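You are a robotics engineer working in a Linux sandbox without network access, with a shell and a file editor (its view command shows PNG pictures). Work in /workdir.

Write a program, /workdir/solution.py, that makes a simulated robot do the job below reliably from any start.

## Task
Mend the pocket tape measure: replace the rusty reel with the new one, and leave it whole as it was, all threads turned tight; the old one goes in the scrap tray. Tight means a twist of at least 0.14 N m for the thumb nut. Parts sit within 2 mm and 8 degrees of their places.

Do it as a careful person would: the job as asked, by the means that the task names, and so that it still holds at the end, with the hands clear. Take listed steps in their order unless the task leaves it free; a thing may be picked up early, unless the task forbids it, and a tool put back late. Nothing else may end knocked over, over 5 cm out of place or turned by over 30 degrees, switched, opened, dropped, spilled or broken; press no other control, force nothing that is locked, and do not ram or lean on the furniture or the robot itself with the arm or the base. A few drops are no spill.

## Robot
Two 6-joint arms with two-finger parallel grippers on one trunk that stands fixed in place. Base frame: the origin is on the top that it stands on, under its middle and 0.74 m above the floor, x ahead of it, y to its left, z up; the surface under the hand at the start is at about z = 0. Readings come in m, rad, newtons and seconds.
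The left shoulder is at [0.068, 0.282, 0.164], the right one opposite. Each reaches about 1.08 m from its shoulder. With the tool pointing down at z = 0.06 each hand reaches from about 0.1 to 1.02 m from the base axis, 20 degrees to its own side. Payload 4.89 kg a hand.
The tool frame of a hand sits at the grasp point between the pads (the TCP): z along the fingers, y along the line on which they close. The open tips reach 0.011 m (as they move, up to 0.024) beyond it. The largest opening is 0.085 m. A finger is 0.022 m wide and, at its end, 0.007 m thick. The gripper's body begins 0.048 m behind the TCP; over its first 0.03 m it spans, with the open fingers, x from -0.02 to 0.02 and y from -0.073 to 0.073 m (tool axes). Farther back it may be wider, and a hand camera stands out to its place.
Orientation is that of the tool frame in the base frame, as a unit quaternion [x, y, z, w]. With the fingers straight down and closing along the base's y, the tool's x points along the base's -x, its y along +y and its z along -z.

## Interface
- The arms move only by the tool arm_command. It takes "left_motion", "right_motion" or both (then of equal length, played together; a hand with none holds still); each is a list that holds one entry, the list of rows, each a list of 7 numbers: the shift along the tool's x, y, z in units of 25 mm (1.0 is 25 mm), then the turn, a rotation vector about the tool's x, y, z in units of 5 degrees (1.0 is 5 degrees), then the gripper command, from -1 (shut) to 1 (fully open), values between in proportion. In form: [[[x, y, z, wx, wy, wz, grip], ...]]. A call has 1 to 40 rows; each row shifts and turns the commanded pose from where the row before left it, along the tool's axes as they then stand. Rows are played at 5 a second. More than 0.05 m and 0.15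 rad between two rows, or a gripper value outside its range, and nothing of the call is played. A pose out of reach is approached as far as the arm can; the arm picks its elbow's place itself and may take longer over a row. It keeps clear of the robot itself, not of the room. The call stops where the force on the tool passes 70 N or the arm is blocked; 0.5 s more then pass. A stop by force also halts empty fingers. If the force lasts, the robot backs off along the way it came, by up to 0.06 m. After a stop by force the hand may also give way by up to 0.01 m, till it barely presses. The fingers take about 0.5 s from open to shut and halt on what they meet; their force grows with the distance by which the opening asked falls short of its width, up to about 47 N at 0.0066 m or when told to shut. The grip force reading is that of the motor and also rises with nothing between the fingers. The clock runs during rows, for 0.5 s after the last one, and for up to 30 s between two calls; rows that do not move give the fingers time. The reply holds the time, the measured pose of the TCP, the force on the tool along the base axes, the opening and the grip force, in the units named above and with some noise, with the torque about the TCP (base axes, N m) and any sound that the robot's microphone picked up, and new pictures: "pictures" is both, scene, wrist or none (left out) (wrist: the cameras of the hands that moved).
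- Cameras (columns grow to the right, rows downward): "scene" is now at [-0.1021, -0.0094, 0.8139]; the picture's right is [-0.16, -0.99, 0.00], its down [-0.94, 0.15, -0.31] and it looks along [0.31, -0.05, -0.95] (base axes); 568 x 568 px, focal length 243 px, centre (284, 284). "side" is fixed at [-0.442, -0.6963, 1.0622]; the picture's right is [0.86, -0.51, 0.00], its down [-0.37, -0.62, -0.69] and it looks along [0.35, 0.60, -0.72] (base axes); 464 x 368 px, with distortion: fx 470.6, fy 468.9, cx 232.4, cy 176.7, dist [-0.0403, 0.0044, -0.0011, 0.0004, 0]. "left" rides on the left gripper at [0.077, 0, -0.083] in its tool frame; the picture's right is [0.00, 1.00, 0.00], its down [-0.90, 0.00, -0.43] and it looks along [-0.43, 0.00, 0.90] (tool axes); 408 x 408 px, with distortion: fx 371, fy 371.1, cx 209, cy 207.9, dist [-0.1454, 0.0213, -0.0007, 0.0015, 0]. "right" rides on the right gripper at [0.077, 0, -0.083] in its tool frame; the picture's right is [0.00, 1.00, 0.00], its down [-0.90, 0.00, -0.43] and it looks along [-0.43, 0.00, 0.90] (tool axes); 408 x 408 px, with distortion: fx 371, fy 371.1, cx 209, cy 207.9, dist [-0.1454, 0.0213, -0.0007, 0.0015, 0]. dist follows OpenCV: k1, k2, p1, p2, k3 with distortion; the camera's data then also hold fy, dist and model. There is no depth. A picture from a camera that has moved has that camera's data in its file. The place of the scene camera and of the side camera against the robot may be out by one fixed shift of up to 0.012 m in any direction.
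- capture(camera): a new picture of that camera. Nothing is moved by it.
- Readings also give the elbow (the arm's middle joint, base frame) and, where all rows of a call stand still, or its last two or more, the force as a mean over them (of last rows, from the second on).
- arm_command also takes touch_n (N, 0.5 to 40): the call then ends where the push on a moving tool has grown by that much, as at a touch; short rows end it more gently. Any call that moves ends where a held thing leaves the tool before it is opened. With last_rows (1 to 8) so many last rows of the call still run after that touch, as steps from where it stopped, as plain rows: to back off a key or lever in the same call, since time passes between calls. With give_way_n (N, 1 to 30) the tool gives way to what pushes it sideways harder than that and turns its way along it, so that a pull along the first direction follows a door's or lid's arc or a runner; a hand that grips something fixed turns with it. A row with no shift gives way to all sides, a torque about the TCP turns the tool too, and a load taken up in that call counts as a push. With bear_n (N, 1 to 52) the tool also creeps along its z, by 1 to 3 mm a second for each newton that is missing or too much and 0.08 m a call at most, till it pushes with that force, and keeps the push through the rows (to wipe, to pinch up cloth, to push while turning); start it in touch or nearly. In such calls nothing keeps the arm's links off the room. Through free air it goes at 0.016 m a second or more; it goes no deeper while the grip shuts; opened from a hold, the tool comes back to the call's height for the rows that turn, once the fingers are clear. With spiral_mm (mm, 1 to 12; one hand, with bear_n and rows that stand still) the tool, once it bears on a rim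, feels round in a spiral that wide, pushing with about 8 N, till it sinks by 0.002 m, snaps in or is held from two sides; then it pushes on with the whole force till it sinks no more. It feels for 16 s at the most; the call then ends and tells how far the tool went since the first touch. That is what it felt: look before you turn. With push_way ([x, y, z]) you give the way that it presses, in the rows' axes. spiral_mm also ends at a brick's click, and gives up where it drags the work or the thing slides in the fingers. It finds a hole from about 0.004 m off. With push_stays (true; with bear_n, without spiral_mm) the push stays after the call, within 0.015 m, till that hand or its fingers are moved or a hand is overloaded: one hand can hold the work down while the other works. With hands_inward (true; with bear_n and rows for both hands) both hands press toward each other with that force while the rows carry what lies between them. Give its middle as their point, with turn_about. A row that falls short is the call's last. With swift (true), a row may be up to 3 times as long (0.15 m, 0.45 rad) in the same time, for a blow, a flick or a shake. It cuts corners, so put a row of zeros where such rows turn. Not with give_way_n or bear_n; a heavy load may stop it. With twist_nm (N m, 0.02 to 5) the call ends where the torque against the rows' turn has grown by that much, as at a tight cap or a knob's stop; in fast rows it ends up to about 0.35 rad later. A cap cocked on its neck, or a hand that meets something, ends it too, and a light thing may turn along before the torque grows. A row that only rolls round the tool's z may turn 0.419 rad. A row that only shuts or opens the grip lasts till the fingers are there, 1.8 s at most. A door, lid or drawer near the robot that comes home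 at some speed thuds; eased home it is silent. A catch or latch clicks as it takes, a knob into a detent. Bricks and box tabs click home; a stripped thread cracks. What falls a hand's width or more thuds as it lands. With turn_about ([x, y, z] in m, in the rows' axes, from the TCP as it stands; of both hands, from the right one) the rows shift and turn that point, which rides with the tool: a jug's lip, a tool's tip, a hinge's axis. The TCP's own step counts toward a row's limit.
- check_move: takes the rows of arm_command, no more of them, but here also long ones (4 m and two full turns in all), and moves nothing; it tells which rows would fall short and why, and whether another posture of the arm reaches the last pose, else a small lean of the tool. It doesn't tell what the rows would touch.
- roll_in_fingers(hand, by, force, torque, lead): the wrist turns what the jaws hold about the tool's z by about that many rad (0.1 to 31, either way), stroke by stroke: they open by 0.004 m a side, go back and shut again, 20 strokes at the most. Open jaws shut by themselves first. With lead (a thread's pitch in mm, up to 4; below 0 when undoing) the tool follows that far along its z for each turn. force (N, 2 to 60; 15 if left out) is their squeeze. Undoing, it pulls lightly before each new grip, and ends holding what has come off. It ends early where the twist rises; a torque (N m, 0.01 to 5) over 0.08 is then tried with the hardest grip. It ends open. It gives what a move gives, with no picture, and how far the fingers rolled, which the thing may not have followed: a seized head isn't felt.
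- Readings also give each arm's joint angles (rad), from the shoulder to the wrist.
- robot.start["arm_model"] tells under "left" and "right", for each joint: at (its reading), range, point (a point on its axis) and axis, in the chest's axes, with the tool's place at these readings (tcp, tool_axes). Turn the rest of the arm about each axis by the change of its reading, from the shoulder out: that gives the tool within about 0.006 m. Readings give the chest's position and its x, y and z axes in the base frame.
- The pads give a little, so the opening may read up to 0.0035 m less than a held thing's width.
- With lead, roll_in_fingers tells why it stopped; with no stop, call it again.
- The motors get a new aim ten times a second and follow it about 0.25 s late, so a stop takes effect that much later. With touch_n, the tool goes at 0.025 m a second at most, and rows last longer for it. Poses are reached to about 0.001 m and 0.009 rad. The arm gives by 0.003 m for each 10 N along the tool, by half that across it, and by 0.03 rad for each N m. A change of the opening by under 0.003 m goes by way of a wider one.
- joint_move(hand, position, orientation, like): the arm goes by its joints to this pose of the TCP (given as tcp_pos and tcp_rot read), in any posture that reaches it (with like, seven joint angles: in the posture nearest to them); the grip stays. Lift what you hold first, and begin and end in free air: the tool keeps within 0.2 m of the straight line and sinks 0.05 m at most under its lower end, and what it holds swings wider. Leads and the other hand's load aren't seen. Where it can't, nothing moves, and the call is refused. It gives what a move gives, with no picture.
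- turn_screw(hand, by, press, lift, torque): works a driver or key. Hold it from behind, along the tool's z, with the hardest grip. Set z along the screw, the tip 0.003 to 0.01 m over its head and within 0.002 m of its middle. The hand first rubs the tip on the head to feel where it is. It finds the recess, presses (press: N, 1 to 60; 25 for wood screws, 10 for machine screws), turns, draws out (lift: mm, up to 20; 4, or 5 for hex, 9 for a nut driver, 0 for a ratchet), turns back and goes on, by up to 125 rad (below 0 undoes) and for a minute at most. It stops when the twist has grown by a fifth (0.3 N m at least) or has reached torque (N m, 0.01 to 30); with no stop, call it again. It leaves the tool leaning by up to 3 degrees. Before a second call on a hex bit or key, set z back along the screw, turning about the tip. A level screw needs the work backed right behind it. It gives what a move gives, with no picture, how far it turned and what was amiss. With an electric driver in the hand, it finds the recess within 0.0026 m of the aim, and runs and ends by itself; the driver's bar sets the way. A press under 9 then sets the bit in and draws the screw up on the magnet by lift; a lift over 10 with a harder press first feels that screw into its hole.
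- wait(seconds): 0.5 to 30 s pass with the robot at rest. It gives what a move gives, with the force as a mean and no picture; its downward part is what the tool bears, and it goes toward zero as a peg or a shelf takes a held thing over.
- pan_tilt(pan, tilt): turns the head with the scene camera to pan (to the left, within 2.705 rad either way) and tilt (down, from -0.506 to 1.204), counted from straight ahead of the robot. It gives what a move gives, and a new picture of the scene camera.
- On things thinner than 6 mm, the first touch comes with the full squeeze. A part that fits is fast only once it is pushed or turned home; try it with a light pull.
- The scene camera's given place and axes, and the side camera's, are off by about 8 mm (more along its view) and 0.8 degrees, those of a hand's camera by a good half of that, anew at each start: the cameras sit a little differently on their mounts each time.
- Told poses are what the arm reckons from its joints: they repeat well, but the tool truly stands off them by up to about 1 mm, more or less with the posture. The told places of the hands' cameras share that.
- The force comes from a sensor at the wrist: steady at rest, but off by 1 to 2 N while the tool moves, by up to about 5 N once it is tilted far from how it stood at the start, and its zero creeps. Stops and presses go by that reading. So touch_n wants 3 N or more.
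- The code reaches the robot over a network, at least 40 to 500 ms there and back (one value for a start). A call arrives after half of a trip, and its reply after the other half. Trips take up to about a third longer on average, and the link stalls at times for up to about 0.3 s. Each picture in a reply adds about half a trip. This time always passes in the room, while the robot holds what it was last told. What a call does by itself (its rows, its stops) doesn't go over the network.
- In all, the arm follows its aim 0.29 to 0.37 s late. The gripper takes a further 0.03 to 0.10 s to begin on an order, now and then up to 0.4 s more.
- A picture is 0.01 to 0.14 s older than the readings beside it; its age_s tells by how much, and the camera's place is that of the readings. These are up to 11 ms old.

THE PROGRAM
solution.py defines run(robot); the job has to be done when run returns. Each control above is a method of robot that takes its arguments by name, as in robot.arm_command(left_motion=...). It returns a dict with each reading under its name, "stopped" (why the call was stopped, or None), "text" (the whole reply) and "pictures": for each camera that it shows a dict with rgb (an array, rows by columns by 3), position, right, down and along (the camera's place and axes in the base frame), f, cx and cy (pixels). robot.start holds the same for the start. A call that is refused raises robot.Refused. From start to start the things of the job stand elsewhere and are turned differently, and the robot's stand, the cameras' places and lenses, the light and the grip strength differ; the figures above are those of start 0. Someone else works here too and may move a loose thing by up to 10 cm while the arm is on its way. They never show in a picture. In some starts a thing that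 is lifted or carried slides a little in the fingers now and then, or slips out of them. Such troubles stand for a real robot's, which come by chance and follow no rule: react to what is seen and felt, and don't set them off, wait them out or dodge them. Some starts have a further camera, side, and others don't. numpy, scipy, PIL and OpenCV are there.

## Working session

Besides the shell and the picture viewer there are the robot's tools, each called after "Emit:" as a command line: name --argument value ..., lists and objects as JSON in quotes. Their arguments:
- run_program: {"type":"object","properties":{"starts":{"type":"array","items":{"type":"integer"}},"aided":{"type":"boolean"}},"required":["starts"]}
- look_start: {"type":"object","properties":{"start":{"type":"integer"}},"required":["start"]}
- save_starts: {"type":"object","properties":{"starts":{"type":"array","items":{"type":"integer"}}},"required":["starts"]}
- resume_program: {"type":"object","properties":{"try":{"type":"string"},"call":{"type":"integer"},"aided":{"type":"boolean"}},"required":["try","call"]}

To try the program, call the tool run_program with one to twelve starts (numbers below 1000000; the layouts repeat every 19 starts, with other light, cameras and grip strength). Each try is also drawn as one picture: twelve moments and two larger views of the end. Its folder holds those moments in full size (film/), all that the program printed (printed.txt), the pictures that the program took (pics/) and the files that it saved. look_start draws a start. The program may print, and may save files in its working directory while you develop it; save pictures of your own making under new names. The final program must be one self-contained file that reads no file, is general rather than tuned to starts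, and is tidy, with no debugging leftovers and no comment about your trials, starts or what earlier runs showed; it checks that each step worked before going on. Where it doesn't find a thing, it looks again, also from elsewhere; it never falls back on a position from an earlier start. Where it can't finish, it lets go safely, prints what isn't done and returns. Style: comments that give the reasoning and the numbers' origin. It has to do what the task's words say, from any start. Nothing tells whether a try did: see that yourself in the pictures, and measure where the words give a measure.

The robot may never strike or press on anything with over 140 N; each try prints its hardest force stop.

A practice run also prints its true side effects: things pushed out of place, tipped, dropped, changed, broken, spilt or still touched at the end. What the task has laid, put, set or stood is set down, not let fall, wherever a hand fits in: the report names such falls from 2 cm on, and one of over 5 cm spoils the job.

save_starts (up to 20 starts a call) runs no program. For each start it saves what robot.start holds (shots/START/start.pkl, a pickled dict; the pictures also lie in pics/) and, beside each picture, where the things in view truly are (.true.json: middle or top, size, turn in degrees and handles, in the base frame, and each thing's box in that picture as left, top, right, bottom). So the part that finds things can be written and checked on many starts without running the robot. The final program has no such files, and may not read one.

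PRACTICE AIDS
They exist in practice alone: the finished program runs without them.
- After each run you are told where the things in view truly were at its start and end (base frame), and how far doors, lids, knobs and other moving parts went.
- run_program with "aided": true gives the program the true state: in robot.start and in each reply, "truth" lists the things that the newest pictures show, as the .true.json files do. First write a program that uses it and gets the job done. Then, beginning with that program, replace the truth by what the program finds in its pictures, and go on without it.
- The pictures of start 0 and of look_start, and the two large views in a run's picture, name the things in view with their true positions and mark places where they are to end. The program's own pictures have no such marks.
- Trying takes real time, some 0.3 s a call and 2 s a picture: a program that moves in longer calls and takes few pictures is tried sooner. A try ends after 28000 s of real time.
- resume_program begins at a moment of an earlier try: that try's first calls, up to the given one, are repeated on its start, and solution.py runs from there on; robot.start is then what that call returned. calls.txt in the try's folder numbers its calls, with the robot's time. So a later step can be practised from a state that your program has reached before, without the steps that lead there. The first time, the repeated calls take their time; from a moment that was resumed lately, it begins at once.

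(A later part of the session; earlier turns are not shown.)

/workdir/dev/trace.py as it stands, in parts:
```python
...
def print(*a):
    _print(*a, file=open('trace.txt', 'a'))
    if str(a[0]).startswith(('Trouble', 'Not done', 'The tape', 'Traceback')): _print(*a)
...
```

```bash
cd /workdir && cat src/c_vision.py; cat dev/trace.py dev/proxy.py dev/calls.py dev/off.py dev/replay.py
```

```text
# --------------------------------------------------------------------------------------
# Seeing. A place is (x, y, z of the foot, yaw, tilt about x, tilt about y). A part's frame
# has its origin on the post's axis and x along the tape's tail. Sizes are measured in
# rectified pictures of the hand cameras.
# --------------------------------------------------------------------------------------

X, Y, Z, YAW, TILT_X, TILT_Y = range(6)

POST_TOP, CASE_FLOOR, CASE_RIM, CASE_LIP = 0.034, 0.003, 0.011, 0.0133
COVER_HEIGHT, REEL_HEIGHT, NUT_HEIGHT = 0.014, 0.018, 0.011
NUT_SEAT = CASE_RIM + COVER_HEIGHT
TRAY_FLOOR, TRAY_RIM = 0.004, 0.026
# Case and cover: a round of 20 degree facets that runs out into a square corner.
SHELL = np.r_[0.0287 * unit(rad(np.arange(30.0, 271, 20)))[:, :2], [[0.0307, -0.0287], [0.0307, 0.0035]]]
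TAIL = np.array([[0.016, -0.0234], [0.034, -0.0234], [0.034, -0.0218], [0.016, -0.0218]])


def circle(radius, count=48):
    normals = unit(np.linspace(0, 2 * np.pi, count, endpoint=False))
    return radius * normals, normals


def polygon(corners, spacing=0.003):
    """Points along a counter-clockwise outline, away from its corners, with outward normals."""
    corners = np.c_[corners, np.zeros(len(corners))]
    points, normals = [], []
    for a, b in zip(corners, np.roll(corners, -1, 0)):
        length = np.linalg.norm(b - a)
        for t in np.linspace(0, 1, int(length / spacing) + 2)[1:-1]:
            points.append(a + t * (b - a))
            normals.append(np.cross(b - a, UP) / length)
    return np.array(points), np.array(normals)


def inside(outline, wall=0.0):
    """The outline moved in by wall, and seen as the edge of a hole."""
    points, normals = outline
    return points - wall * normals, -normals


def at_heights(points, *heights):
    return np.concatenate([points + z * UP for z in heights])


def corner_of(outline):
    return outline[0][np.linalg.norm(outline[0], axis=1) > 0.032]


@dataclass
class Look:
    """How a part shows from above."""
    top: float      # the height over its foot at which the rings are laid
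    rings: list     # (colour, inner radius, outer radius, wanted there or not): these find it
    marks: tuple    # (colour, points) that lie off its round body: these tell its yaw
    edges: list     # (outline, low z, high z, shade that falls across it): these measure it

    @property
    def radius(self):
        return max(outer for _, _, outer, wanted in self.rings if wanted)


def cover_look(foot):
    top = foot + COVER_HEIGHT
    return Look(top, [("label", 0.0145, 0.021, True), ("dark", 0.0245, 0.0275, True)],
                ("black", at_heights(corner_of(inside(polygon(SHELL), 0.002)), top)),
                [(circle(0.0232, 72), top, top, "bright"), (polygon(SHELL), top - 0.0039, top, "cool")])


TAIL_MARKS = at_heights(polygon(TAIL, 0.002)[0], 0.006, 0.01, 0.015)
CASE_MARKS = ("yellow", at_heights(corner_of(inside(polygon(SHELL), 0.0015)), 0.008, CASE_RIM))
CASE_EDGE = (polygon(SHELL), 0.0018, 0.0113, "orange")
REEL_TOP = CASE_FLOOR + REEL_HEIGHT
HUB = circle(0.0143)
NEW_RINGS = [("yellow", 0.016, 0.021, True), ("pale", 0.006, 0.009, True), ("pale", 0.009, 0.0125, True)]
RUSTY_RINGS = [("rust", 0.016, 0.021, True), ("grey", 0.006, 0.012, True)]

COVER, CLOSED_CASE = cover_look(0), cover_look(CASE_RIM)
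NEW_REEL = Look(REEL_HEIGHT, NEW_RINGS, ("yellow", TAIL_MARKS),
                [(HUB, REEL_HEIGHT, REEL_HEIGHT, "blue"), (circle(0.0225), 0.0024, 0.0167, "orange"),
                 (polygon(TAIL, 0.001), 0.0034, 0.0163, "orange")])
RUSTY_REEL = Look(REEL_HEIGHT, RUSTY_RINGS, ("rust", TAIL_MARKS),
                  [(inside(HUB), REEL_HEIGHT, REEL_HEIGHT, "reddish")])
EMPTY_CASE = Look(0.008, [("yellow", 0.0245, 0.0285, True), ("black", 0.008, 0.018, True)], CASE_MARKS,
                  [(inside(polygon(SHELL), 0.003), CASE_FLOOR, CASE_LIP, "orange"), CASE_EDGE])
RUSTY_IN_CASE = Look(REEL_TOP, RUSTY_RINGS, CASE_MARKS, [(inside(HUB), REEL_TOP, REEL_TOP, "reddish"), CASE_EDGE])
NEW_IN_CASE = Look(REEL_TOP, NEW_RINGS, CASE_MARKS, [(HUB, REEL_TOP, REEL_TOP, "blue"), CASE_EDGE])
NUT = Look(NUT_HEIGHT, [("grey", 0.004, 0.009, True), ("bare", 0.019, 0.025, True)], None,
           [(circle(0.0096), NUT_HEIGHT, NUT_HEIGHT, "steel dull"),
            (inside(circle(0.003, 20)), NUT_HEIGHT, NUT_HEIGHT, "steel")])
SCRAP_TRAY = Look(0.015, [("red", 0.03, 0.06, True), ("red", 0.06, 0.075, True), ("red", 0.095, 0.11, False)],
                  None, [])


def ramp(value, none, full):
    return np.clip((value - none) / (full - none), 0, 1)


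def table_colour(rgb):
    """The commonest colour near that of the wood; dividing by it cancels light and colour cast."""
    pixels = rgb[::4, ::4].reshape(-1, 3)
    hues, hue = np.log(pixels[:, :2] / pixels[:, 1:]), np.array([0.21, 0.37])
    colour = np.array([135.0, 110.0, 76.0])
    for reach in (0.15, 0.1, 0.07, 0.07):
        near = np.linalg.norm(hues - hue, axis=1) < reach
        if near.mean() > 0.03:
            hue, colour = np.median(hues[near], 0), np.median(pixels[near], 0)
    return colour


class View:
    """One picture of a hand's camera."""

    def __init__(self, hand, picture=None):
        self.hand = hand
        self.picture = picture or hand.robot.capture(camera=hand.name)["pictures"][hand.name]
        self.tcp, self.tool = hand.position, hand.axes
        rgb = cv2.GaussianBlur(self.picture["rgb"].astype(np.float32), (0, 0), 0.8) + 4
        wood = table_colour(rgb)
        r, g, b = np.moveaxis(rgb / wood.astype(np.float32), -1, 0)
        # Against the wood at 0: yellow and orange 0.45 to 0.8, anything colourless -0.3 to -0.5.
        yellowness = 1 - b / g
        # Against the wood at 0: orange 0.13, rust 0.25, the red tray 0.6.
        redness = 1 - g / r
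        yellow = ramp(yellowness, 0.25, 0.45) * ramp(redness, 0.45, 0.35)
        glare = ramp(r, 1.1, 1.35) * ramp(yellowness, -0.2, 0) * ramp(redness, 0.45, 0.35)
        self.maps = {
            "yellow": yellow,
            "label": np.maximum(yellow, glare),
            "rust": ramp(redness, 0.12, 0.2) * ramp(redness, 0.5, 0.4) * ramp(yellowness, 0.4, 0.3),
            "red": ramp(redness, 0.35, 0.48),
            "grey": ramp(yellowness, -0.08, -0.22) * ramp(redness, 0.15, 0.05),
            "dark": ramp(r, 0.85, 0.45),
            "black": ramp(r, 0.85, 0.55) * ramp(yellowness, 0.1, -0.15),
            "pale": ramp(r, 0.8, 1.1) * ramp(yellowness, 0.1, -0.15),
            "bare": ramp(abs(yellowness - 0.04), 0.26, 0.18) * ramp(abs(redness - 0.02), 0.16, 0.11),
            # Edges are measured in plain sums of channels, which blur does not shift.
            "orange": r - b, "blue": b / 2, "reddish": 3 * (r - g), "cool": b - r * wood[0] / wood[2],
            "steel": 2 * b - r, "bright": r, "dull": -r,
            "seen": np.ones_like(r)}
        width = hand.width
        for side in (-1, 1):
            self.hide(self.tcp + np.array([[x, side * y, z] for x in (-0.0125, 0.0125) for y, z in (
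                (width / 2 - 0.001, tip_reach(width) + 0.001), (width / 2 + 0.01, tip_reach(width) + 0.001),
                (width / 2 - 0.001, -0.02), (width / 2 + 0.03, -0.02))]) @ self.tool.T)

    def frame(self, fix=None):
        """The camera's place and axes, corrected by a shift and a turn in its own axes."""
        fix = self.hand.camera_fix if fix is None else fix
        told = np.array([self.picture[axis] for axis in ("right", "down", "along")]).T
        return self.picture["position"] + told @ fix[:3], told @ Rotation.from_rotvec(fix[3:]).as_matrix()

    def project(self, points, fix=None):
        origin, axes = self.frame(fix)
        x, y, depth = np.moveaxis((points - origin) @ axes, -1, 0)
        depth = np.maximum(depth, 1e-4)
        x, y = x / depth, y / depth
        k1, k2, p1, p2, k3 = self.picture.get("dist", np.zeros(5))
        r2 = np.minimum(x * x + y * y, 1)       # the lens model only holds inside the picture
        radial = 1 + r2 * (k1 + r2 * (k2 + r2 * k3))
        xy, xx, yy = np.clip([x * y, x * x, y * y], -1, 1)
        x, y = x * radial + 2 * p1 * xy + p2 * (r2 + 2 * xx), y * radial + 2 * p2 * xy + p1 * (r2 + 2 * yy)
        f = self.picture["f"]
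        return np.stack([f * x + self.picture["cx"], self.picture.get("fy", f) * y + self.picture["cy"]], -1)

    def hide(self, points):
        """Take what a solid with these corners covers as not seen."""
        hull = cv2.convexHull(np.clip(self.project(points), -5000, 5000).astype(np.int32))
        cv2.fillConvexPoly(self.maps["seen"], hull, 0)

    def read(self, name, pixels):
        return map_coordinates(self.maps[name], [pixels[..., 1], pixels[..., 0]], order=1)

    def sample(self, name, points):
        pixels = self.project(points)
        return self.read(name, pixels) * self.read("seen", pixels)


def to_base(points, place):
    return points @ (Rotation.from_rotvec([place[TILT_X], place[TILT_Y], 0]).as_matrix() @ spin(place[YAW])).T + place[:3]


def ground(centre, half, cell, z=0.0):
    steps = np.arange(-half, half + cell / 2, cell)
    x, y = np.meshgrid(centre[0] + steps, centre[1] + steps, indexing="ij")
    return np.stack([x, y, np.full_like(x, z)], -1)


def ring_kernel(inner, outer, cell):
    radius = np.linalg.norm(ground((0, 0), cell * np.ceil(outer / cell), cell), axis=-1)
    kernel = ((radius >= inner) & (radius <= outer)).astype(np.float32)
    return kernel / kernel.sum()


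def detect(views, look, foot, centre, half, taken=()):
    """The likeliest place of a part within half of centre, and its score (0 to 1).

    Only what truly lies at that height falls on the same spot in all views.
    """
    cell, rim = max(0.001, half / 300), max(ring[2] for ring in look.rings)
    grid = ground(centre, half + rim, cell, foot + look.top)
    total, shown, table = 0, 0, 0
    for view in views:
        pixels = view.project(grid)
        score = seen = view.read("seen", pixels)
        for colour, inner, outer, wanted in look.rings:
            share = cv2.filter2D(view.read(colour, pixels) * seen, -1, ring_kernel(inner, outer, cell))
            score = score * (share if wanted else 1 - share)
        total, shown = total + score, shown + seen
        table = np.maximum(table, view.read("bare", pixels) * seen)
    score = total / np.maximum(shown, 1) * (abs(grid[..., :2] - centre[:2]).max(-1) <= half)
    if half > 0.2:      # a wide search also sees the floor, where no wood of the table is near
        score *= ramp(cv2.filter2D(table, -1, ring_kernel(0.05, 0.12, cell)), 0.1, 0.3)
    for other in taken:
        score[np.linalg.norm(grid[..., :2] - other[:2], axis=-1) < 0.03] = 0
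    best = grid.reshape(-1, 3)[score.argmax()]
    peak = (score >= 0.9 * score.max()) & (np.linalg.norm(grid - best, axis=-1) < 0.02)
    return np.r_[grid[peak].mean(0)[:2], foot, 0, 0, 0], float(score.max())


def find_yaw(views, look, place):
    yaws = rad(np.arange(0.0, 360, 2))
    colour, marks = look.marks
    points = np.array([marks @ spin(yaw).T for yaw in yaws]) + place[:3]
    score = sum(view.sample(colour, points).mean(1) for view in views)
    peak = (score >= 0.85 * score.max()) & (abs(wrap(yaws - yaws[score.argmax()])) < 0.3)
    return np.angle(np.exp(1j * yaws[peak]).sum())


def match_edges(view, look, place, fix, reach):
    """For the points of a part's silhouettes: where the picture has an edge within reach (pixels)."""
    eye = view.frame(fix)[0]
    offsets = np.arange(-reach - 0.5, reach + 0.6, 0.25)
    matches = []
    for (points, normals), low, high, shades in look.edges:
        outward = normals @ spin(place[YAW]).T
        # A wall that faces the camera ends at its foot, one that faces away at its top.
        facing = ((eye - to_base(points, place)) * outward).sum(1) > 0
        points = points + np.where(facing, low, high)[:, None] * UP
        spots = to_base(points, place)
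        pixels = view.project(spots, fix)
        tangent = view.project(spots + 0.001 * np.cross(UP, outward), fix) - pixels
        across = tangent[:, ::-1] * [-1, 1] / np.linalg.norm(tangent, axis=1)[:, None]
        across *= np.sign(((view.project(spots + 0.001 * outward, fix) - pixels) * across).sum(1))[:, None]
        line = pixels[:, None] + offsets[:, None] * across[:, None]
        fall = np.max([view.read(shade, line - 0.5 * across[:, None]) - view.read(shade, line + 0.5 * across[:, None])
                       for shade in shades.split()], 0)
        best = fall.argmax(1)
        near = np.maximum(fall - 0.75 * fall.max(1)[:, None], 1e-9) * (abs(offsets - offsets[best, None]) < 1.5)
        found = pixels + across * ((near @ offsets) / near.sum(1))[:, None]
        weight = ramp(fall.max(1), 0.02, 0.1) * (abs(offsets[best]) <= reach)
        seen = view.read("seen", line).min(1) > 0.99
        matches.append([values[seen] for values in (points, found, across, weight)])
    return [np.concatenate(values) for values in zip(*matches)]


def fit(views, look, place, free, reaches=(6, 3, 2), with_camera=False):
    """Move the part's edges onto those in the views. Returns its place and the share that agree.

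    with_camera also finds the camera's place on its mount, and keeps it.
    """
    free = list(free) + (list(range(6, 12)) if with_camera else [])
    values = np.r_[place, views[0].hand.camera_fix]
    # Lengths in m and angles in rad that would be no surprise; they only hold what the edges leave open.
    usual = np.array([0.02, 0.02, 0.02, 0.5, 0.5, 0.5, 0.008, 0.008, 0.012, 0.01, 0.01, 0.01])[free]
    first = np.r_[place, np.zeros(6)][free]

    def misses(trial):
        values[free] = trial
        return np.concatenate([((view.project(to_base(points, values), values[6:]) - found) * across).sum(1)
                               for view, (points, found, across, _) in zip(views, matches)])

    for reach in reaches:
        matches = [match_edges(view, look, values, values[6:], reach) for view in views]
        weights = np.concatenate([match[3] for match in matches])
        if weights.sum() < 10:
            return place, 0.0
        result = least_squares(lambda trial: np.r_[misses(trial) * weights, (trial - first) / usual],
                               values[free], loss="cauchy", f_scale=reach / 5, x_scale=usual)
        agree = float(((abs(misses(result.x)) < 0.9) * weights).mean())
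    if with_camera:
        views[0].hand.camera_fix = values[6:].copy()
    return values[:6].copy(), agree


def measure(views, look, place, free=(X, Y, YAW)):
    """From a rough place to a fine one."""
    if look.marks is None:
        return fit(views, look, place, [axis for axis in free if axis != YAW])
    place = place.copy()
    for _ in range(2):
        place[YAW] = find_yaw(views, look, place)
        place, agree = fit(views, look, place, free)
    return place, agree


def calibrate(views, look, place):
    """Find how the camera sits on its mount from several views of one part at a known height."""
    hand = views[0].hand
    before, hand.camera_fix = hand.camera_fix, np.zeros(6)
    main_edge = Look(look.top, look.rings, look.marks, look.edges[:1])
    place = place.copy()
    place[YAW] = find_yaw(views, look, place) if look.marks else 0
    place, _ = fit(views, main_edge, place, (X, Y), (20, 12, 8, 5, 3), with_camera=True)
    place, _ = measure(views, look, place)
    place, agree = fit(views, look, place, (X, Y, YAW), (3, 2), with_camera=True)
    if agree < 0.45:
        hand.camera_fix = before
    return agree >= 0.45


def share(views, colour, points):
    """How much of what is seen of these points has that colour."""
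    return (sum(view.sample(colour, points).sum() for view in views)
            / (sum(view.sample("seen", points).sum() for view in views) + 1e-6))


def disc(place, inner, outer, z=0.0):
    points = ground(place, outer, 0.002, z).reshape(-1, 3)
    radius = np.linalg.norm(points[:, :2] - place[:2], axis=1)
    return points[(radius >= inner) & (radius <= outer)]


def around(look, place):
    """Points just outside a part."""
    return disc(place, look.radius + 0.005, look.radius + 0.015)


def floor_under(views, look, place):
    """The height of what a part lies on: the table or a tray, told by the colour around it."""
    points = around(look, place)
    in_tray = share(views, "grey", points) + share(views, "red", points) > share(views, "bare", points)
    return TRAY_FLOOR if in_tray else 0.0


def nut_shows(view, place):
    """The side of the nut that faces the camera is black; without it the label shows there."""
    points, normals = circle(0.0098)
    toward = view.frame()[0] - place[:3]
    facing = normals @ toward > 0.6 * np.linalg.norm(toward[:2])
    return share([view], "dark", at_heights(points[facing], NUT_SEAT + 0.007, NUT_SEAT + 0.009) + place[:3]) > 0.4


def leaflet_corners(leaflet):
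    half_width, half_depth, height = LEAFLET + 0.005
    return to_base(np.array([[x, y, z] for x in (-half_width, half_width) for y, z in (
        (-half_depth, 0), (half_depth, 0), (half_depth, height))]), np.r_[leaflet[:2], 0, leaflet[2], 0, 0])


def find_leaflet(views):
    """The leaflet's foot is a straight step from wood to paper, with printed paper rising behind it.

    Its sloping sides show steps too, but those do not fall on one line of the table in all views.
    """
    half_width, half_depth, height = LEAFLET
    cell = 0.004
    grid = ground((0, 0), 0.552, cell)
    maps = [np.stack([view.sample(name, grid) for view in views], -1).astype(np.float32)
            for name in ("blue", "bare", "seen")]
    face = np.array([[x, (2 * t - 1) * half_depth, t * height]
                     for x in np.linspace(-0.2, 0.2, 21) for t in np.linspace(0.05, 0.6, 12)])
    middle, best = (len(grid) - 1) / 2, (0.15, None)
    for yaw in rad(np.arange(-180.0, 180, 1.5)):
        # Rows of the turned maps run along the leaflet's x, columns along its y.
        turn = cv2.getRotationMatrix2D((middle, middle), -np.degrees(yaw), 1)
        blue, bare, known = (cv2.warpAffine(image, turn, image.shape[:2]) for image in maps)
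        step = ramp(np.roll(blue, -2, 1) - np.roll(blue, 1, 1), 0.03, 0.2) * np.roll(bare, 3, 1)
        votes = (step - 0.4) * (np.roll(known, -2, 1) * np.roll(known, 1, 1) > 0.99)
        votes = cv2.blur(votes.sum(-1).astype(np.float32), (1, int(2 * half_width / cell)))
        row, column = np.unravel_index(votes.argmax(), votes.shape)
        place = np.r_[spin(yaw) @ [(row - middle) * cell, (column - middle) * cell + half_depth, 0], yaw, 0, 0]
        paper, ink = (share(views, colour, to_base(face, place)) for colour in ("pale", "dark"))
        score = votes.max() * ramp(paper, 0.15, 0.4) * ramp(ink, 0.03, 0.15) * ramp(paper + ink, 0.5, 0.8)
        if score > best[0]:
            best = (score, place[[X, Y, YAW]])
    return best[1]



# ---- development tracing
np.set_printoptions(precision=1, suppress=True, linewidth=220)
TRUE = {'tape measure': 'tape measure case', 'cover': 'tape measure cover'}
def _tp(name):
    t = PROXY.truth.get(TRUE.get(name, name))
    if not t: return None
    y = rad(t['yaw']); off = {'reel': [.0078, -.0031], 'measure': [.0013, 0], 'cover': [.0013, 0]}.get(name.split()[-1], [0, 0])
    return np.r_[np.array(t['centre'][:2]) - spin(y)[:2, :2] @ off, t['foot_top_z'][0], y, rad(t['tilt'])]
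def _fm(p): return '(%.1f %.1f %.1f y%.1f)' % (*(np.array(p[:3]) * 1000), np.degrees(wrap(p[3])))
def _err(name, p):
    t = _tp(name)
    return '' if t is None or p is None else ' err' + _fm(p[:4] - t[:4]) + (' tilt%.0f' % np.degrees(t[4]) if t[4] else '')
def _say(*a): print('[%d #%d]' % (PROXY.clock, len(PROXY.log) - 1), *a)
LOOKS = {id(v): k for k, v in list(globals().items()) if isinstance(v, Look)}
_fits = []
def _wrap(cls, name, after, before=None):
    f = getattr(cls, name)
    def g(self, *a, **k):
        if before: before(self, *a, **k)
        r = f(self, *a, **k)
        if after: after(self, r, *a, **k)
        return r
    setattr(cls, name, g)
_fit = fit
def fit(views, look, place, *a, **k):
    r = _fit(views, look, place, *a, **k); _fits.append((LOOKS.get(id(look)), r)); return r
def _ag(look): return next(('%.2f' % r[1] for n, r in _fits[::-1] if n == LOOKS[id(look)]), '-')
_wrap(Bench, 'close_look', lambda s, r, p, t: _say('see' if r else 'MISS', p.name, LOOKS[id(p.look)], _fm(p.place), _ag(p.look), _err(p.name, p.place)))
_wrap(Bench, 'locate_tray', lambda s, r: _say('tray', _fm(s.tray.place), _err('scrap tray', s.tray.place)))
_wrap(Bench, 'calibrate', lambda s, r, *a: r and _say('calib', s.hand.name, '%.3f' % s.hand.calibration, s.hand.camera_fix * 1000, '%.2f' % _fits[-1][1][1] if _fits else ''))
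_wrap(Bench, 'use', None, lambda s, h: h is not s.hand and _say('use', h.name))
_wrap(Job, 'begin', lambda s, r: _say('leaflet', s.hand.leaflet if s.hand.leaflet is None else _fm(np.insert(s.hand.leaflet, 2, 0)) + _err('pocket tape measure leaflet', np.insert(s.hand.leaflet, 2, 0)), [_err(p.name, p.place)[:16] if p.place is not None else None for p in (s.new, s.case, s.tray)]))
_wrap(Bench, 'take', lambda s, r, p, st: _say('take', p.name, 'w%.1f' % (s.hand.width * 1000), 'lean%.0f' % np.degrees(st[4]) if abs(st[4]) > .01 else '', _fm(s.held_at), '%.2f' % _fits[-1][1][1], _err(p.name, s.held_place())))
_wrap(Bench, 'view_past_load', lambda s, r, st: _say('held', r[1], _fm(s.held_at), '%.2f' % _fits[-1][1][1], 'fit', _err(s.held.name, _fits[-1][1][0])))
_wrap(Bench, 'let_go', None, lambda s: _say('let go', s.held.name, _fm(s.held_place()), 'F', s.hand.reading('wrist_force'), 'case', _ag(s.case.look), _err('tape measure', s.case.place)))
_wrap(Job, 'touch_nut', lambda s, r: _say('nut top %.1f' % (r * 1000)))
_st = []
def _rel():
    T = PROXY.truth
    return '%d' % ((T['thumb nut']['yaw'] - T['tape measure case']['yaw'] + 180) % 360 - 180) if 'thumb nut' in T and 'tape measure case' in T else '?'
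_wrap(Job, 'turn_nut', lambda s, r, a, p: a and _st.append('%d:%s' % (np.degrees(a), _rel())))
_wrap(Job, 'turn_hard', lambda s, r, a: _st.append('HARD %.2f@%.0fN:%s' % (r, s.hand.push, _rel())))
_say0 = _say
def _say(*a):
    if _st: print('   strokes', ' '.join(_st)); _st.clear()
    _say0(*a)
_wrap(Job, 'make_safe', None, lambda s: (s.held or s.hand.opening == 0 or s.hand.state[2] < .07) and _say('make safe', s.hand.position * 1000, s.hand.reading('wrist_force'), 'w%.1f' % (s.hand.width * 1000), s.hand.readings['stopped']))
_wrap(Job, 'lower_to_seat', lambda s, r, st, o: _say('seated after %d calls, gap %.1f' % (len(PROXY.log) - _n[0], (s.hand.position[2] - st[2]) * 1000)), lambda s, *a: _n.__setitem__(0, len(PROXY.log)))
_n = [0]

_print = print
def print(*a):
    _print(*a, file=open('trace.txt', 'a'))
    if str(a[0]).startswith(('Trouble', 'Not done', 'The tape', 'Traceback')): _print(*a)
_wrap(Job, 'withdraw', lambda s, r: _say('twist %.2f' % s.twist))
import pickle, time, traceback
class Proxy:
    """Development only: records every call and reply."""
    def __init__(s, robot):
        s._r = robot; s.start = robot.start; s.Refused = robot.Refused; s.log = [('start', {}, robot.start)]; s.truth = {}; s.clock = 0
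        s._take(robot.start)
        if 'arm_model' not in s.start: s.start = dict(s.start, arm_model={'left': {'point': [[0.06, 0.42, 0]]}, 'right': {'point': [[0.06, -0.42, 0]]}})
        s.start.setdefault('pictures', {})
    def _take(s, rep):
        s.clock = rep.get('clock', s.clock)
        for t in rep.get('truth') or []:
            if 'centre' in t: s.truth[t['name']] = t
    def __getattr__(s, name):
        def f(**kw):
            rep = getattr(s._r, name)(**kw); s.log.append((name, kw, rep)); s._take(rep); return rep
        return f
    def save(s): pickle.dump(s.log, open('log.pkl', 'wb'))
_run = run
def run(robot):
    global PROXY
    PROXY = Proxy(robot)
    try: _run(PROXY)
    except BaseException: traceback.print_exc(); print(traceback.format_exc())
    finally: PROXY.save()
import pickle,sys,numpy as np
from scipy.spatial.transform import Rotation as R
np.set_printoptions(precision=1,suppress=True,linewidth=240)
run,a,b=sys.argv[1],int(sys.argv[2]),int(sys.argv[3]); names=sys.argv[4:]
log=pickle.load(open(f'/workdir/runs/{run}/log.pkl','rb'))
for i,(n,kw,rep) in enumerate(log):
    if not a<=i<=b: continue
    h='left' if 'left_motion' in kw or kw.get('camera')=='left' else 'right'
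    o={k:v for k,v in kw.items() if 'motion' not in k}
    rows=kw.get(h+'_motion',[[]])[0]
    s=f"#{i} {rep.get('clock',0):.1f} {n[:3]} {h[0]} {len(rows)} {o}"
    if h+'_tcp_pos' in rep:
        M=R.from_quat(rep[h+'_tcp_rot']).as_matrix()
        s+=f" p{np.array(rep[h+'_tcp_pos'])*1000} y{np.degrees(np.arctan2(M[1,0],M[0,0])):.1f} t{np.degrees(M[:2,2])} F{np.array(rep[h+'_wrist_force'])} M{np.array(rep[h+'_moment'])*1000} w{rep[h+'_width']*1000:.1f} {str(rep.get('stopped'))[:50]}"
    for t in rep.get('truth') or []:
        if 'centre' in t and any(x in t['name'] for x in names): s+=f"\n      {t['name']} {np.array(t['centre'])*1000} {np.array(t['foot_top_z'])*1000} y{t['yaw']} t{t['tilt']}"
    print(s)
"""Offline harness: rebuild Views from logs."""
import pickle,types,sys,time,glob
src=''.join(open(f'/workdir/src/{f}').read() for f in ('a_head.py','b_arm.py','c_vision.py'))
exec(src)
sys.path.insert(0,'/workdir/dev'); from mont import montage
np.set_printoptions(precision=1,suppress=True,linewidth=220)
def fakehand(name): return types.SimpleNamespace(name=name,camera_fix=np.zeros(6))
def mkview(h,rd,pic):
    h.position=np.array(rd[h.name+'_tcp_pos']); h.axes=Rotation.from_quat(rd[h.name+'_tcp_rot']).as_matrix(); h.width=rd[h.name+'_width']
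    return View(h,pic)
def captures(run):
    """(index, hand name, readings, picture, truth)"""
    rd={}; out=[]; T={}
    for i,(name,kw,rep) in enumerate(pickle.load(open(f'/workdir/runs/{run}/log.pkl','rb'))):
        rd.update(rep)
        T=dict(T,**{t['name']:t for t in rep.get('truth') or [] if 'centre' in t})
        if name=='capture' and kw['camera'] in('left','right'): out.append((i,kw['camera'],dict(rd),rep['pictures'][kw['camera']],T))
    return out
def tplace(T,name):
    t=T[name]; y=rad(t['yaw']); off={'reel':[.0078,-.0031],'nut':[0,0],'case':[.0013,0],'cover':[.0013,0]}.get(name.split()[-1],[0,0])
    return np.r_[np.array(t['centre'][:2])-spin(y)[:2,:2]@off,t['foot_top_z'][0],y,0,0]
def fm(p): return '(%.1f %.1f %.1f y%.1f t%.1f %.1f)'%(*(p[:3]*1000),*np.degrees([wrap(p[3]),p[4],p[5]]))
def draw(v,look,place,k=3,half=90):
    im=cv2.resize(v.picture['rgb'][...,::-1],None,fx=k,fy=k,interpolation=cv2.INTER_CUBIC)
    pts,found,ac,w=match_edges(v,look,place,v.hand.camera_fix,2); u=v.project(to_base(pts,place))
    for a,b,ww in zip(u,found,w):
        ok=np.linalg.norm(a-b)<.9 and ww>.3
        cv2.circle(im,tuple(((a+.5)*k).astype(int).tolist()),1,(0,255,0) if ok else (0,0,255),-1)
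    c=(np.clip(v.project(place[:3]+look.top*UP),half,408-half)*k).astype(int)
    return im[c[1]-half*k:c[1]+half*k,c[0]-half*k:c[0]+half*k].copy()
"""Replay a recorded try through its own solution.py (or another file); stops after call `upto`."""
import pickle,sys,os
class Stop(BaseException): pass
class Fake:
    class Refused(Exception): pass
    def __init__(s,run,upto):
        s.log=pickle.load(open(f'/workdir/runs/{run}/log.pkl','rb')); s.start=s.log[0][2]; s.i=0; s.upto=upto
    def __getattr__(s,name):
        def f(**kw):
            s.i+=1
            if s.i>s.upto or s.i>=len(s.log): raise Stop()
            assert s.log[s.i][0]==name,(s.i,name,s.log[s.i][0])
            return s.log[s.i][2]
        return f
def replay(run,upto,file=None,patch=None):
    g={'__name__':'sol'}; import types
    m=types.ModuleType('sol'); sys.modules['sol']=m; g=m.__dict__
    exec(compile(open(file or f'/workdir/runs/{run}/solution.py').read(),'sol','exec'),g)
    jobs=[]; init=g['Job'].__init__
    def i2(s,r): init(s,r); jobs.append(s)
    g['Job'].__init__=i2
    if patch: patch(g)
    g['PROXY']=g['Proxy'](Fake(run,upto))
    try: g['_run'](g['PROXY'])
    except Stop: pass
    return g,jobs[0]
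```

```bash
cd /workdir && ls runs/021_start8 runs/021_start8/film runs/021_start8/pics | head -80; cat runs/021_start8/trace.txt | cut -c1-220; cat runs/021_start8/printed.txt | head -30; python3 - <<'E'
import pickle,json
s=pickle.load(open('shots/0/start.pkl','rb'))
print(json.dumps(s['arm_model'],indent=0,default=str).replace('\n',' ')[:3000])
E
```

```text
runs/021_start8:
calls.txt
film
film.png
log.pkl
pics
printed.txt
solution.py
trace.txt

runs/021_start8/film:
00_0s.png
01_19s.png
02_37s.png
03_62s.png
04_80s.png
05_97s.png
06_110s.png
07_131s.png
08_154s.png
09_181s.png
10_201s.png
11_233s.png

runs/021_start8/pics:
000_left.json
000_left.png
000_right.json
000_right.png
000_scene.json
000_scene.png
000_side.json
000_side.png
006_right.json
006_right.png
009_right.json
009_right.png
011_right.json
011_right.png
014_right.json
014_right.png
024_left.json
024_left.png
027_left.json
027_left.png
029_left.json
029_left.png
032_left.json
032_left.png
034_left.json
034_left.png
037_left.json
037_left.png
039_left.json
039_left.png
048_left.json
048_left.png
049_left.json
049_left.png
078_left.json
078_left.png
083_left.json
083_left.png
087_left.json
087_left.png
092_left.json
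092_left.png
096_left.json
096_left.png
101_left.json
101_left.png
105_left.json
105_left.png
110_left.json
110_left.png
114_left.json
114_left.png
119_left.json
119_left.png
123_left.json
[19 #11] leaflet (426.0 -52.9 0.0 y-88.5) err(0.0 0.1 0.0 y0.5) [' err(-0.7 -1.4 -', ' err(3.0 -2.6 0.', ' err(-0.2 1.0 0.']
[19 #11] use left
[68 #28] calib left 0.096 [  2.4  -1.2  -4.   -0.5  -8.5 -18.8] 0.99
[70 #30] see tape measure CLOSED_CASE (251.5 77.1 0.0 y-91.3) 0.96  err(0.4 -1.2 0.0 y0.7)
case (252.0 76.9 0.0 y132.7) 0
R [252.1 -34.7 201.1] [0.5 0.1 0.4] None 
R [252.1 -21.3 125.7] [1.1 0.7 0.7] None 
R [251.8  27.4  52.5] [0.7 0.3 0.2] None 
R [252.2  27.6  43.6] [0.8 0.5 6.6] None 
R [251.6  27.1  42.5] [ 2.6 -0.9 32.2] None 
loosen
  hand 116.4 rel 2 case -45.0 Mz [-67.8 -37.8 -37.8] w18.9 [-0.8  0.8  0.4] R [ 2.6 -0.4 32.2] []
  hand 118.5 rel 5 case -45.0 Mz [-77.8 -37.8 -17.8] w18.9 [-1.   0.6  1.5] R [ 1.7 -1.7 32.4] []
  hand 120.5 rel 7 case -45.0 Mz [-57.8 -37.8 -37.8] w18.3 [-0.8 -0.5  0.1] R [ 2.3 -0.3 32. ] []
  hand 128.6 rel 15 case -45.0 Mz [-47.8 -17.8 -37.8] w18.3 [-0.6 -0.7  0. ] R [ 1.9 -0.2 31.8] []
tighten
  hand 120.7 rel 7 case -45.0 Mz [ 32.2 -17.8 -17.8] w18.3 [ 0.  -0.6  0.6] R [ 1.4 -0.2 31.6] []
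  hand 114.3 rel 1 case -45.0 Mz [72.2 22.2  2.2] w18.3 [ 0.1 -0.6  0.4] R [-0.3  0.  32.7] []
  hand 108.6 rel -5 case -45.0 Mz [ 22.2 -17.8 -17.8] w18.3 [-0.5 -0.4  0. ] R [ 0.5  0.  32.3] []
  hand 102.8 rel -11 case -45.0 Mz [72.2 22.2 12.2] w18.3 [ 0.2 -0.3  0.2] R [ 0.4 -0.2 32.4] []
  hand 96.6 rel -16 case -46.0 Mz [82.2 12.2  2.2] w18.3 [ 0.  -0.1  0.3] R [ 0.5  0.1 32.3] []
  hand 90.6 rel -22 case -46.0 Mz [102.2  32.2  22.2] w18.3 [-0.2 -0.7  0.2] R [ 0.3 -0.3 32.6] []
  hand 84.7 rel -26 case -46.0 Mz [122.2  32.2  32.2] w18.3 [1.8 0.5 0.5] R [-1.3 -1.2 32.2] []
  hand 78.8 rel -31 case -47.0 Mz [102.2  42.2  32.2] w18.3 [0.5 0.3 0.5] R [-0.8 -0.3 31.6] []
  hand 72.5 rel -37 case -47.0 Mz [202.2  52.2  42.2] w18.3 [ 0.8 -0.3  0.2] R [-0.8 -0.8 32.1] []
  hand 66.6 rel -43 case -47.0 Mz [182.2  72.2  62.2] w18.3 [3.2 0.5 0.5] R [-1.7 -1.3 32.1] []
regrip -43
  hand 120.4 rel -42 case -47.0 Mz [42.2 42.2 42.2] w19.2 [1.7 2.2 0.6] R [-0.9 -2.4 32.1] []
  hand 114.8 rel -43 case -47.0 Mz [62.2 22.2 22.2] w18.9 [0.2 0.8 0.6] R [-0.4 -1.7 32.3] []
  hand 108.6 rel -47 case -47.0 Mz [172.2  52.2  42.2] w18.3 [0.5 0.  0.4] R [-0.7 -1.3 32.3] []
  hand 102.6 rel -52 case -47.0 Mz [262.2  72.2  52.2] w18.3 [1.7 1.1 0.8] R [-1.7 -2.1 32.2] []
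  hand 96.5 rel -57 case -48.0 Mz [222.2  92.2  82.2] w18.3 [3. 2. 2.] R [-2.  -3.1 32. ] []
  hand 91.0 rel -62 case -48.0 Mz [192.2 102.2  72.2] w18.3 [3.6 1.5 0.4] R [-2.9 -2.6 31.5] []
  hand 85.1 rel -68 case -48.0 Mz [292.2 192.2 182.2] w18.3 [3.8 1.5 0.2] R [-2.9 -2.6 31.7] []
  hand 79.1 rel -67 case -51.0 Mz [452.2 332.2 302.2] w18.9 [6.2 1.3 0.3] R [-5.3 -2.2 32.3] []
loosen
  hand 83.5 rel -68 case -49.0 Mz [ -7.8 102.2 142.2] w18.9 [4.  1.2 0.1] R [-3.6 -2.4 32.3] []
  hand 88.3 rel -67 case -47.0 Mz [-157.8  -47.8   -7.8] w18.3 [ 0.9  0.4 -0.3] R [-1.6 -1.6 31.7] []
  hand 93.3 rel -67 case -44.0 Mz [-387.8 -247.8 -187.8] w18.9 [-2.7 -0.2  0.4] R [ 2.3 -1.  32.4] []
  hand 98.1 rel -67 case -42.0 Mz [-417.8 -297.8 -257.8] w18.9 [-5.6  1.8  1.6] R [ 5.2 -2.3 32.2] []
  hand 103.2 rel -67 case -40.0 Mz [-417.8 -327.8 -287.8] w19.2 [-5.8 -0.8  0.6] R [ 6.1 -1.  32.2] []
  hand 107.7 rel -67 case -40.0 Mz [-377.8 -317.8 -287.8] w19.5 [-6.8  0.2  1.4] R [ 6.9 -0.4 32.2] []
  hand 112.8 rel -67 case -39.0 Mz [-357.8 -317.8 -307.8] w20.1 [-6.7  1.2  1. ] R [ 7.  -1.1 32.4] []
  hand 117.9 rel -67 case -39.0 Mz [-267.8 -257.8 -257.8] w20.1 [-5.8 -1.9  1.2] R [ 6.4  0.1 32.3] []
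  hand 122.9 rel -68 case -39.0 Mz [-207.8 -197.8 -187.8] w20.1 [-5.9 -1.3  0. ] R [ 6.9  0.3 32.6] []
  hand 128.4 rel -68 case -40.0 Mz [-107.8  -97.8  -97.8] w19.5 [-4.9 -0.2  0.5] R [ 5.6 -0.1 32.7] []
R [252.3  27.7  52.4] [0.8 0.1 0. ] None 
{ "left": { "at": [ -0.06004, -0.00681, 0.0, 1.70815, 1.7017, 1.57027, -0.05986 ], "range": [ [ -2.96706, 2.96706 ], [ -1.65806, 1.95477 ], [ 0.0, 0.0 ], [ 0.03491, 2.86234 ], [ -1.15192, 4.76475 ], [ -2.96706, 2.96706 ], [ -3.05433, 3.05433 ] ], "point": [ [ 0.06, 0.42, 0.0 ], [ 0.0683, 0.2822, 0.0 ], [ 0.0683, 0.2822, 0.0 ], [ 0.0575, 0.4128, 0.425 ], [ 0.4455, 0.4362, 0.374 ], [ 0.4531, 0.3094, 0.374 ], [ 0.553, 0.3154, 0.274 ] ], "axis": [ [ 0.0, 0.0, -1.0 ], [ -0.0601, 0.9982, 0.0 ], [ 0.0, 0.0, 0.0 ], [ -0.0601, 0.9982, 0.0 ], [ 0.0601, -0.9982, 0.0 ], [ 0.9982, 0.0601, 0.0003 ], [ -0.0004, 0.0005, 1.0 ] ], "slides": [ false, false, false, false, false, false, false ], "tcp": [ 0.553, 0.3153, 0.132 ], "tool_axes": [ [ -1.0, -0.0003, -0.0004 ], [ -0.0003, 1.0, -0.0005 ], [ 0.0004, -0.0005, -1.0 ] ] }, "right": { "at": [ 0.23422, 0.18605, 0.0, 1.47969, 1.66504, 1.5701, 0.23405 ], "range": [ [ -2.96706, 2.96706 ], [ -1.65806, 1.95477 ], [ 0.0, 0.0 ], [ 0.03491, 2.86234 ], [ -1.15192, 4.76475 ], [ -2.96706, 2.96706 ], [ -3.05433, 3.05433 ] ], "point": [ [ 0.06, -0.42, 0.0 ], [ 0.028, -0.2858, 0.0 ], [ 0.028, -0.2858, 0.0 ], [ 0.1348, -0.3949, 0.4177 ], [ 0.5144, -0.3044, 0.3805 ], [ 0.4849, -0.1809, 0.3805 ], [ 0.5821, -0.1576, 0.2805 ] ], "axis": [ [ 0.0, 0.0, 1.0 ], [ -0.2321, 0.9727, 0.0 ], [ 0.0, 0.0, 0.0 ], [ -0.2321, 0.9727, 0.0 ], [ 0.2321, -0.9727, 0.0 ], [ -0.9727, -0.2321, 0.0007 ], [ -0.0009, 0.0005, -1.0 ] ], "slides": [ false, false, false, false, false, false, false ], "tcp": [ 0.582, -0.1575, 0.1384 ], "tool_axes":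 [ [ -1.0, -0.0001, 0.0009 ], [ -0.0001, 1.0, 0.0005 ], [ -0.0009, 0.0005, -1.0 ] ] } }
```

View /workdir/start0/pics/000_side.png

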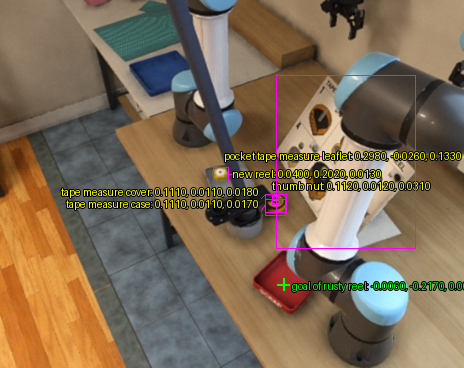

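View /workdir/runs/021_start8/film.png

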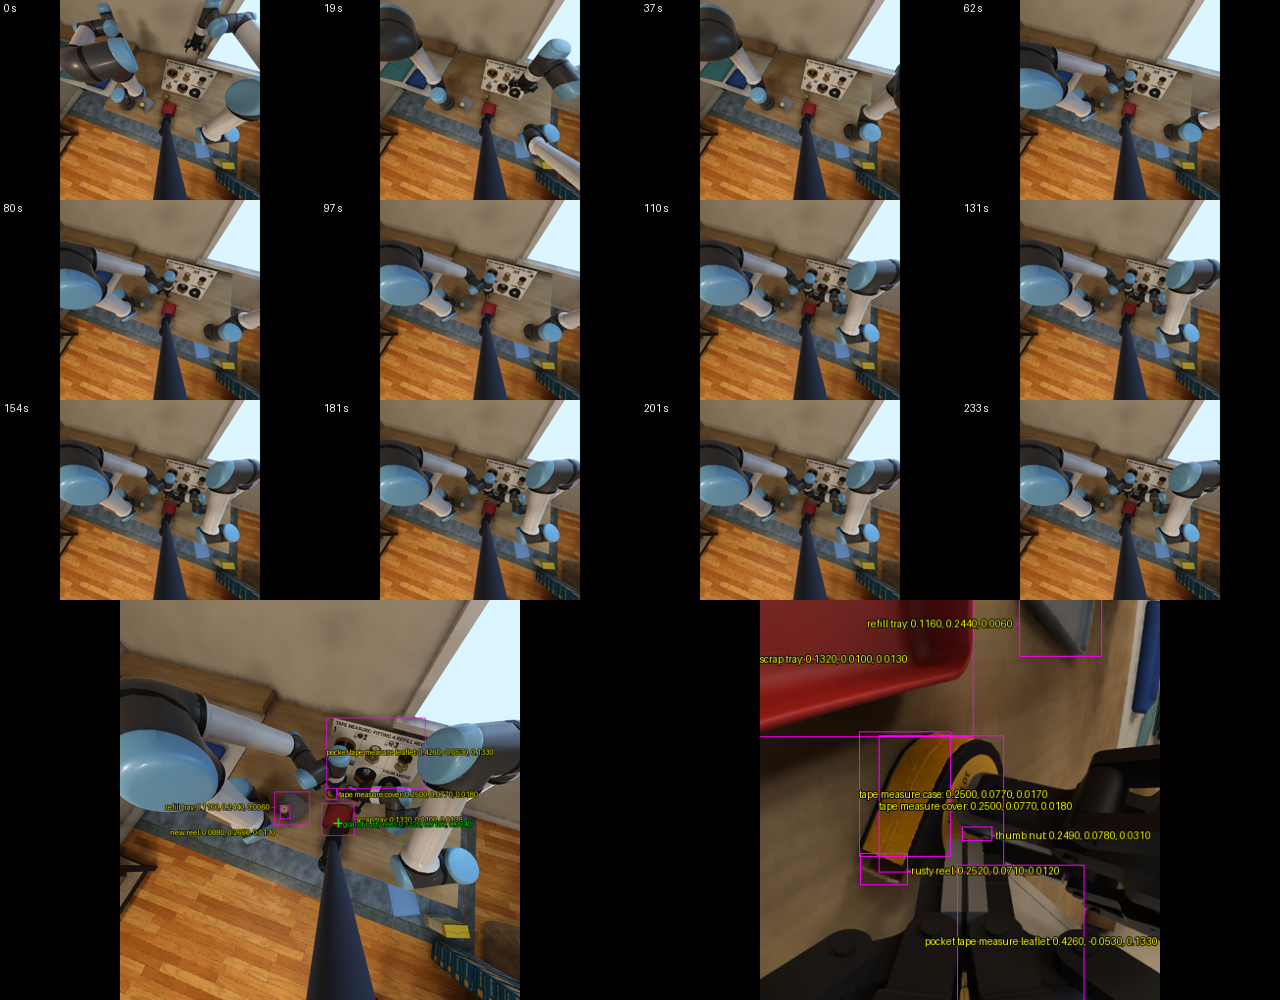

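```bash
cd /workdir && python3 - <<'E'
import json,glob,numpy as np
for s in range(19):
    T={}
    for f in glob.glob(f'shots/{s}/pics/*.true.json'):
        d=json.load(open(f))
        for t in (d if isinstance(d,list) else d.get('things',d.get('truth',[]))):
            if isinstance(t,dict) and 'centre' in t: T[t['name']]=t
    print(s,' '.join('%s(%.0f,%.0f,%d)'%(''.join(w[0] for w in n.split()),t['centre'][0]*1000,t['centre'][1]*1000,t['yaw']) for n,t in sorted(T.items()) if n not in('thumb nut','tape measure cover','rusty reel')))
print(T.keys())
E
```

```text
0 nr(40,202,64) ptml(298,-26,-100) tmc(111,11,-125)
1 bt(213,883,-90) nr(253,226,102) ptml(414,60,-94) st(156,-105,-104) tmc(130,106,-145)
2 nr(64,273,-45) ptml(383,49,-91) tmc(167,-80,-92)
3 nr(24,-107,67) tmc(125,-30,42)
4 nr(234,156,-34) ptml(411,66,-87) tmc(199,24,-74)
5 nr(206,122,-30) ptml(406,2,-101) tmc(136,26,-75)
6 nr(225,133,30) ptml(427,79,-97) tmc(240,34,-69)
7 nr(172,68,-151) ptml(372,120,-89) rt(45,284,-77) tmc(50,126,-85)
8 bt(213,833,-90) nr(88,265,-102) ptml(426,-53,-89) tmc(251,77,-92)
9 nr(235,107,-138) ptml(436,1,-93) tmc(185,-8,-136)
10 nr(246,-16,-144) ptml(419,63,-86) tmc(146,25,-122)
11 nr(179,346,49) ptml(428,-89,-83) tmc(244,129,-137)
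12 nr(253,23,-66) ptml(419,152,-86) tmc(140,42,-94)
13 nr(171,177,84) ptml(367,89,-105) tmc(7,107,-39)
14 nr(234,-15,-161) ptml(421,34,-92) tmc(224,129,-122)
15 nr(110,208,-165) ptml(403,45,-85) tmc(228,94,-121)
16 nr(42,148,-82) ptml(331,39,-96) tmc(109,-23,-39)
17 nr(97,128,-93) ptml(425,93,-74) tmc(118,-12,-111)
18 nr(192,42,-80) ptml(429,9,-102) tmc(104,69,-104)
dict_keys(['tape measure case', 'new reel', 'tape measure cover', 'thumb nut', 'pocket tape measure leaflet'])
```

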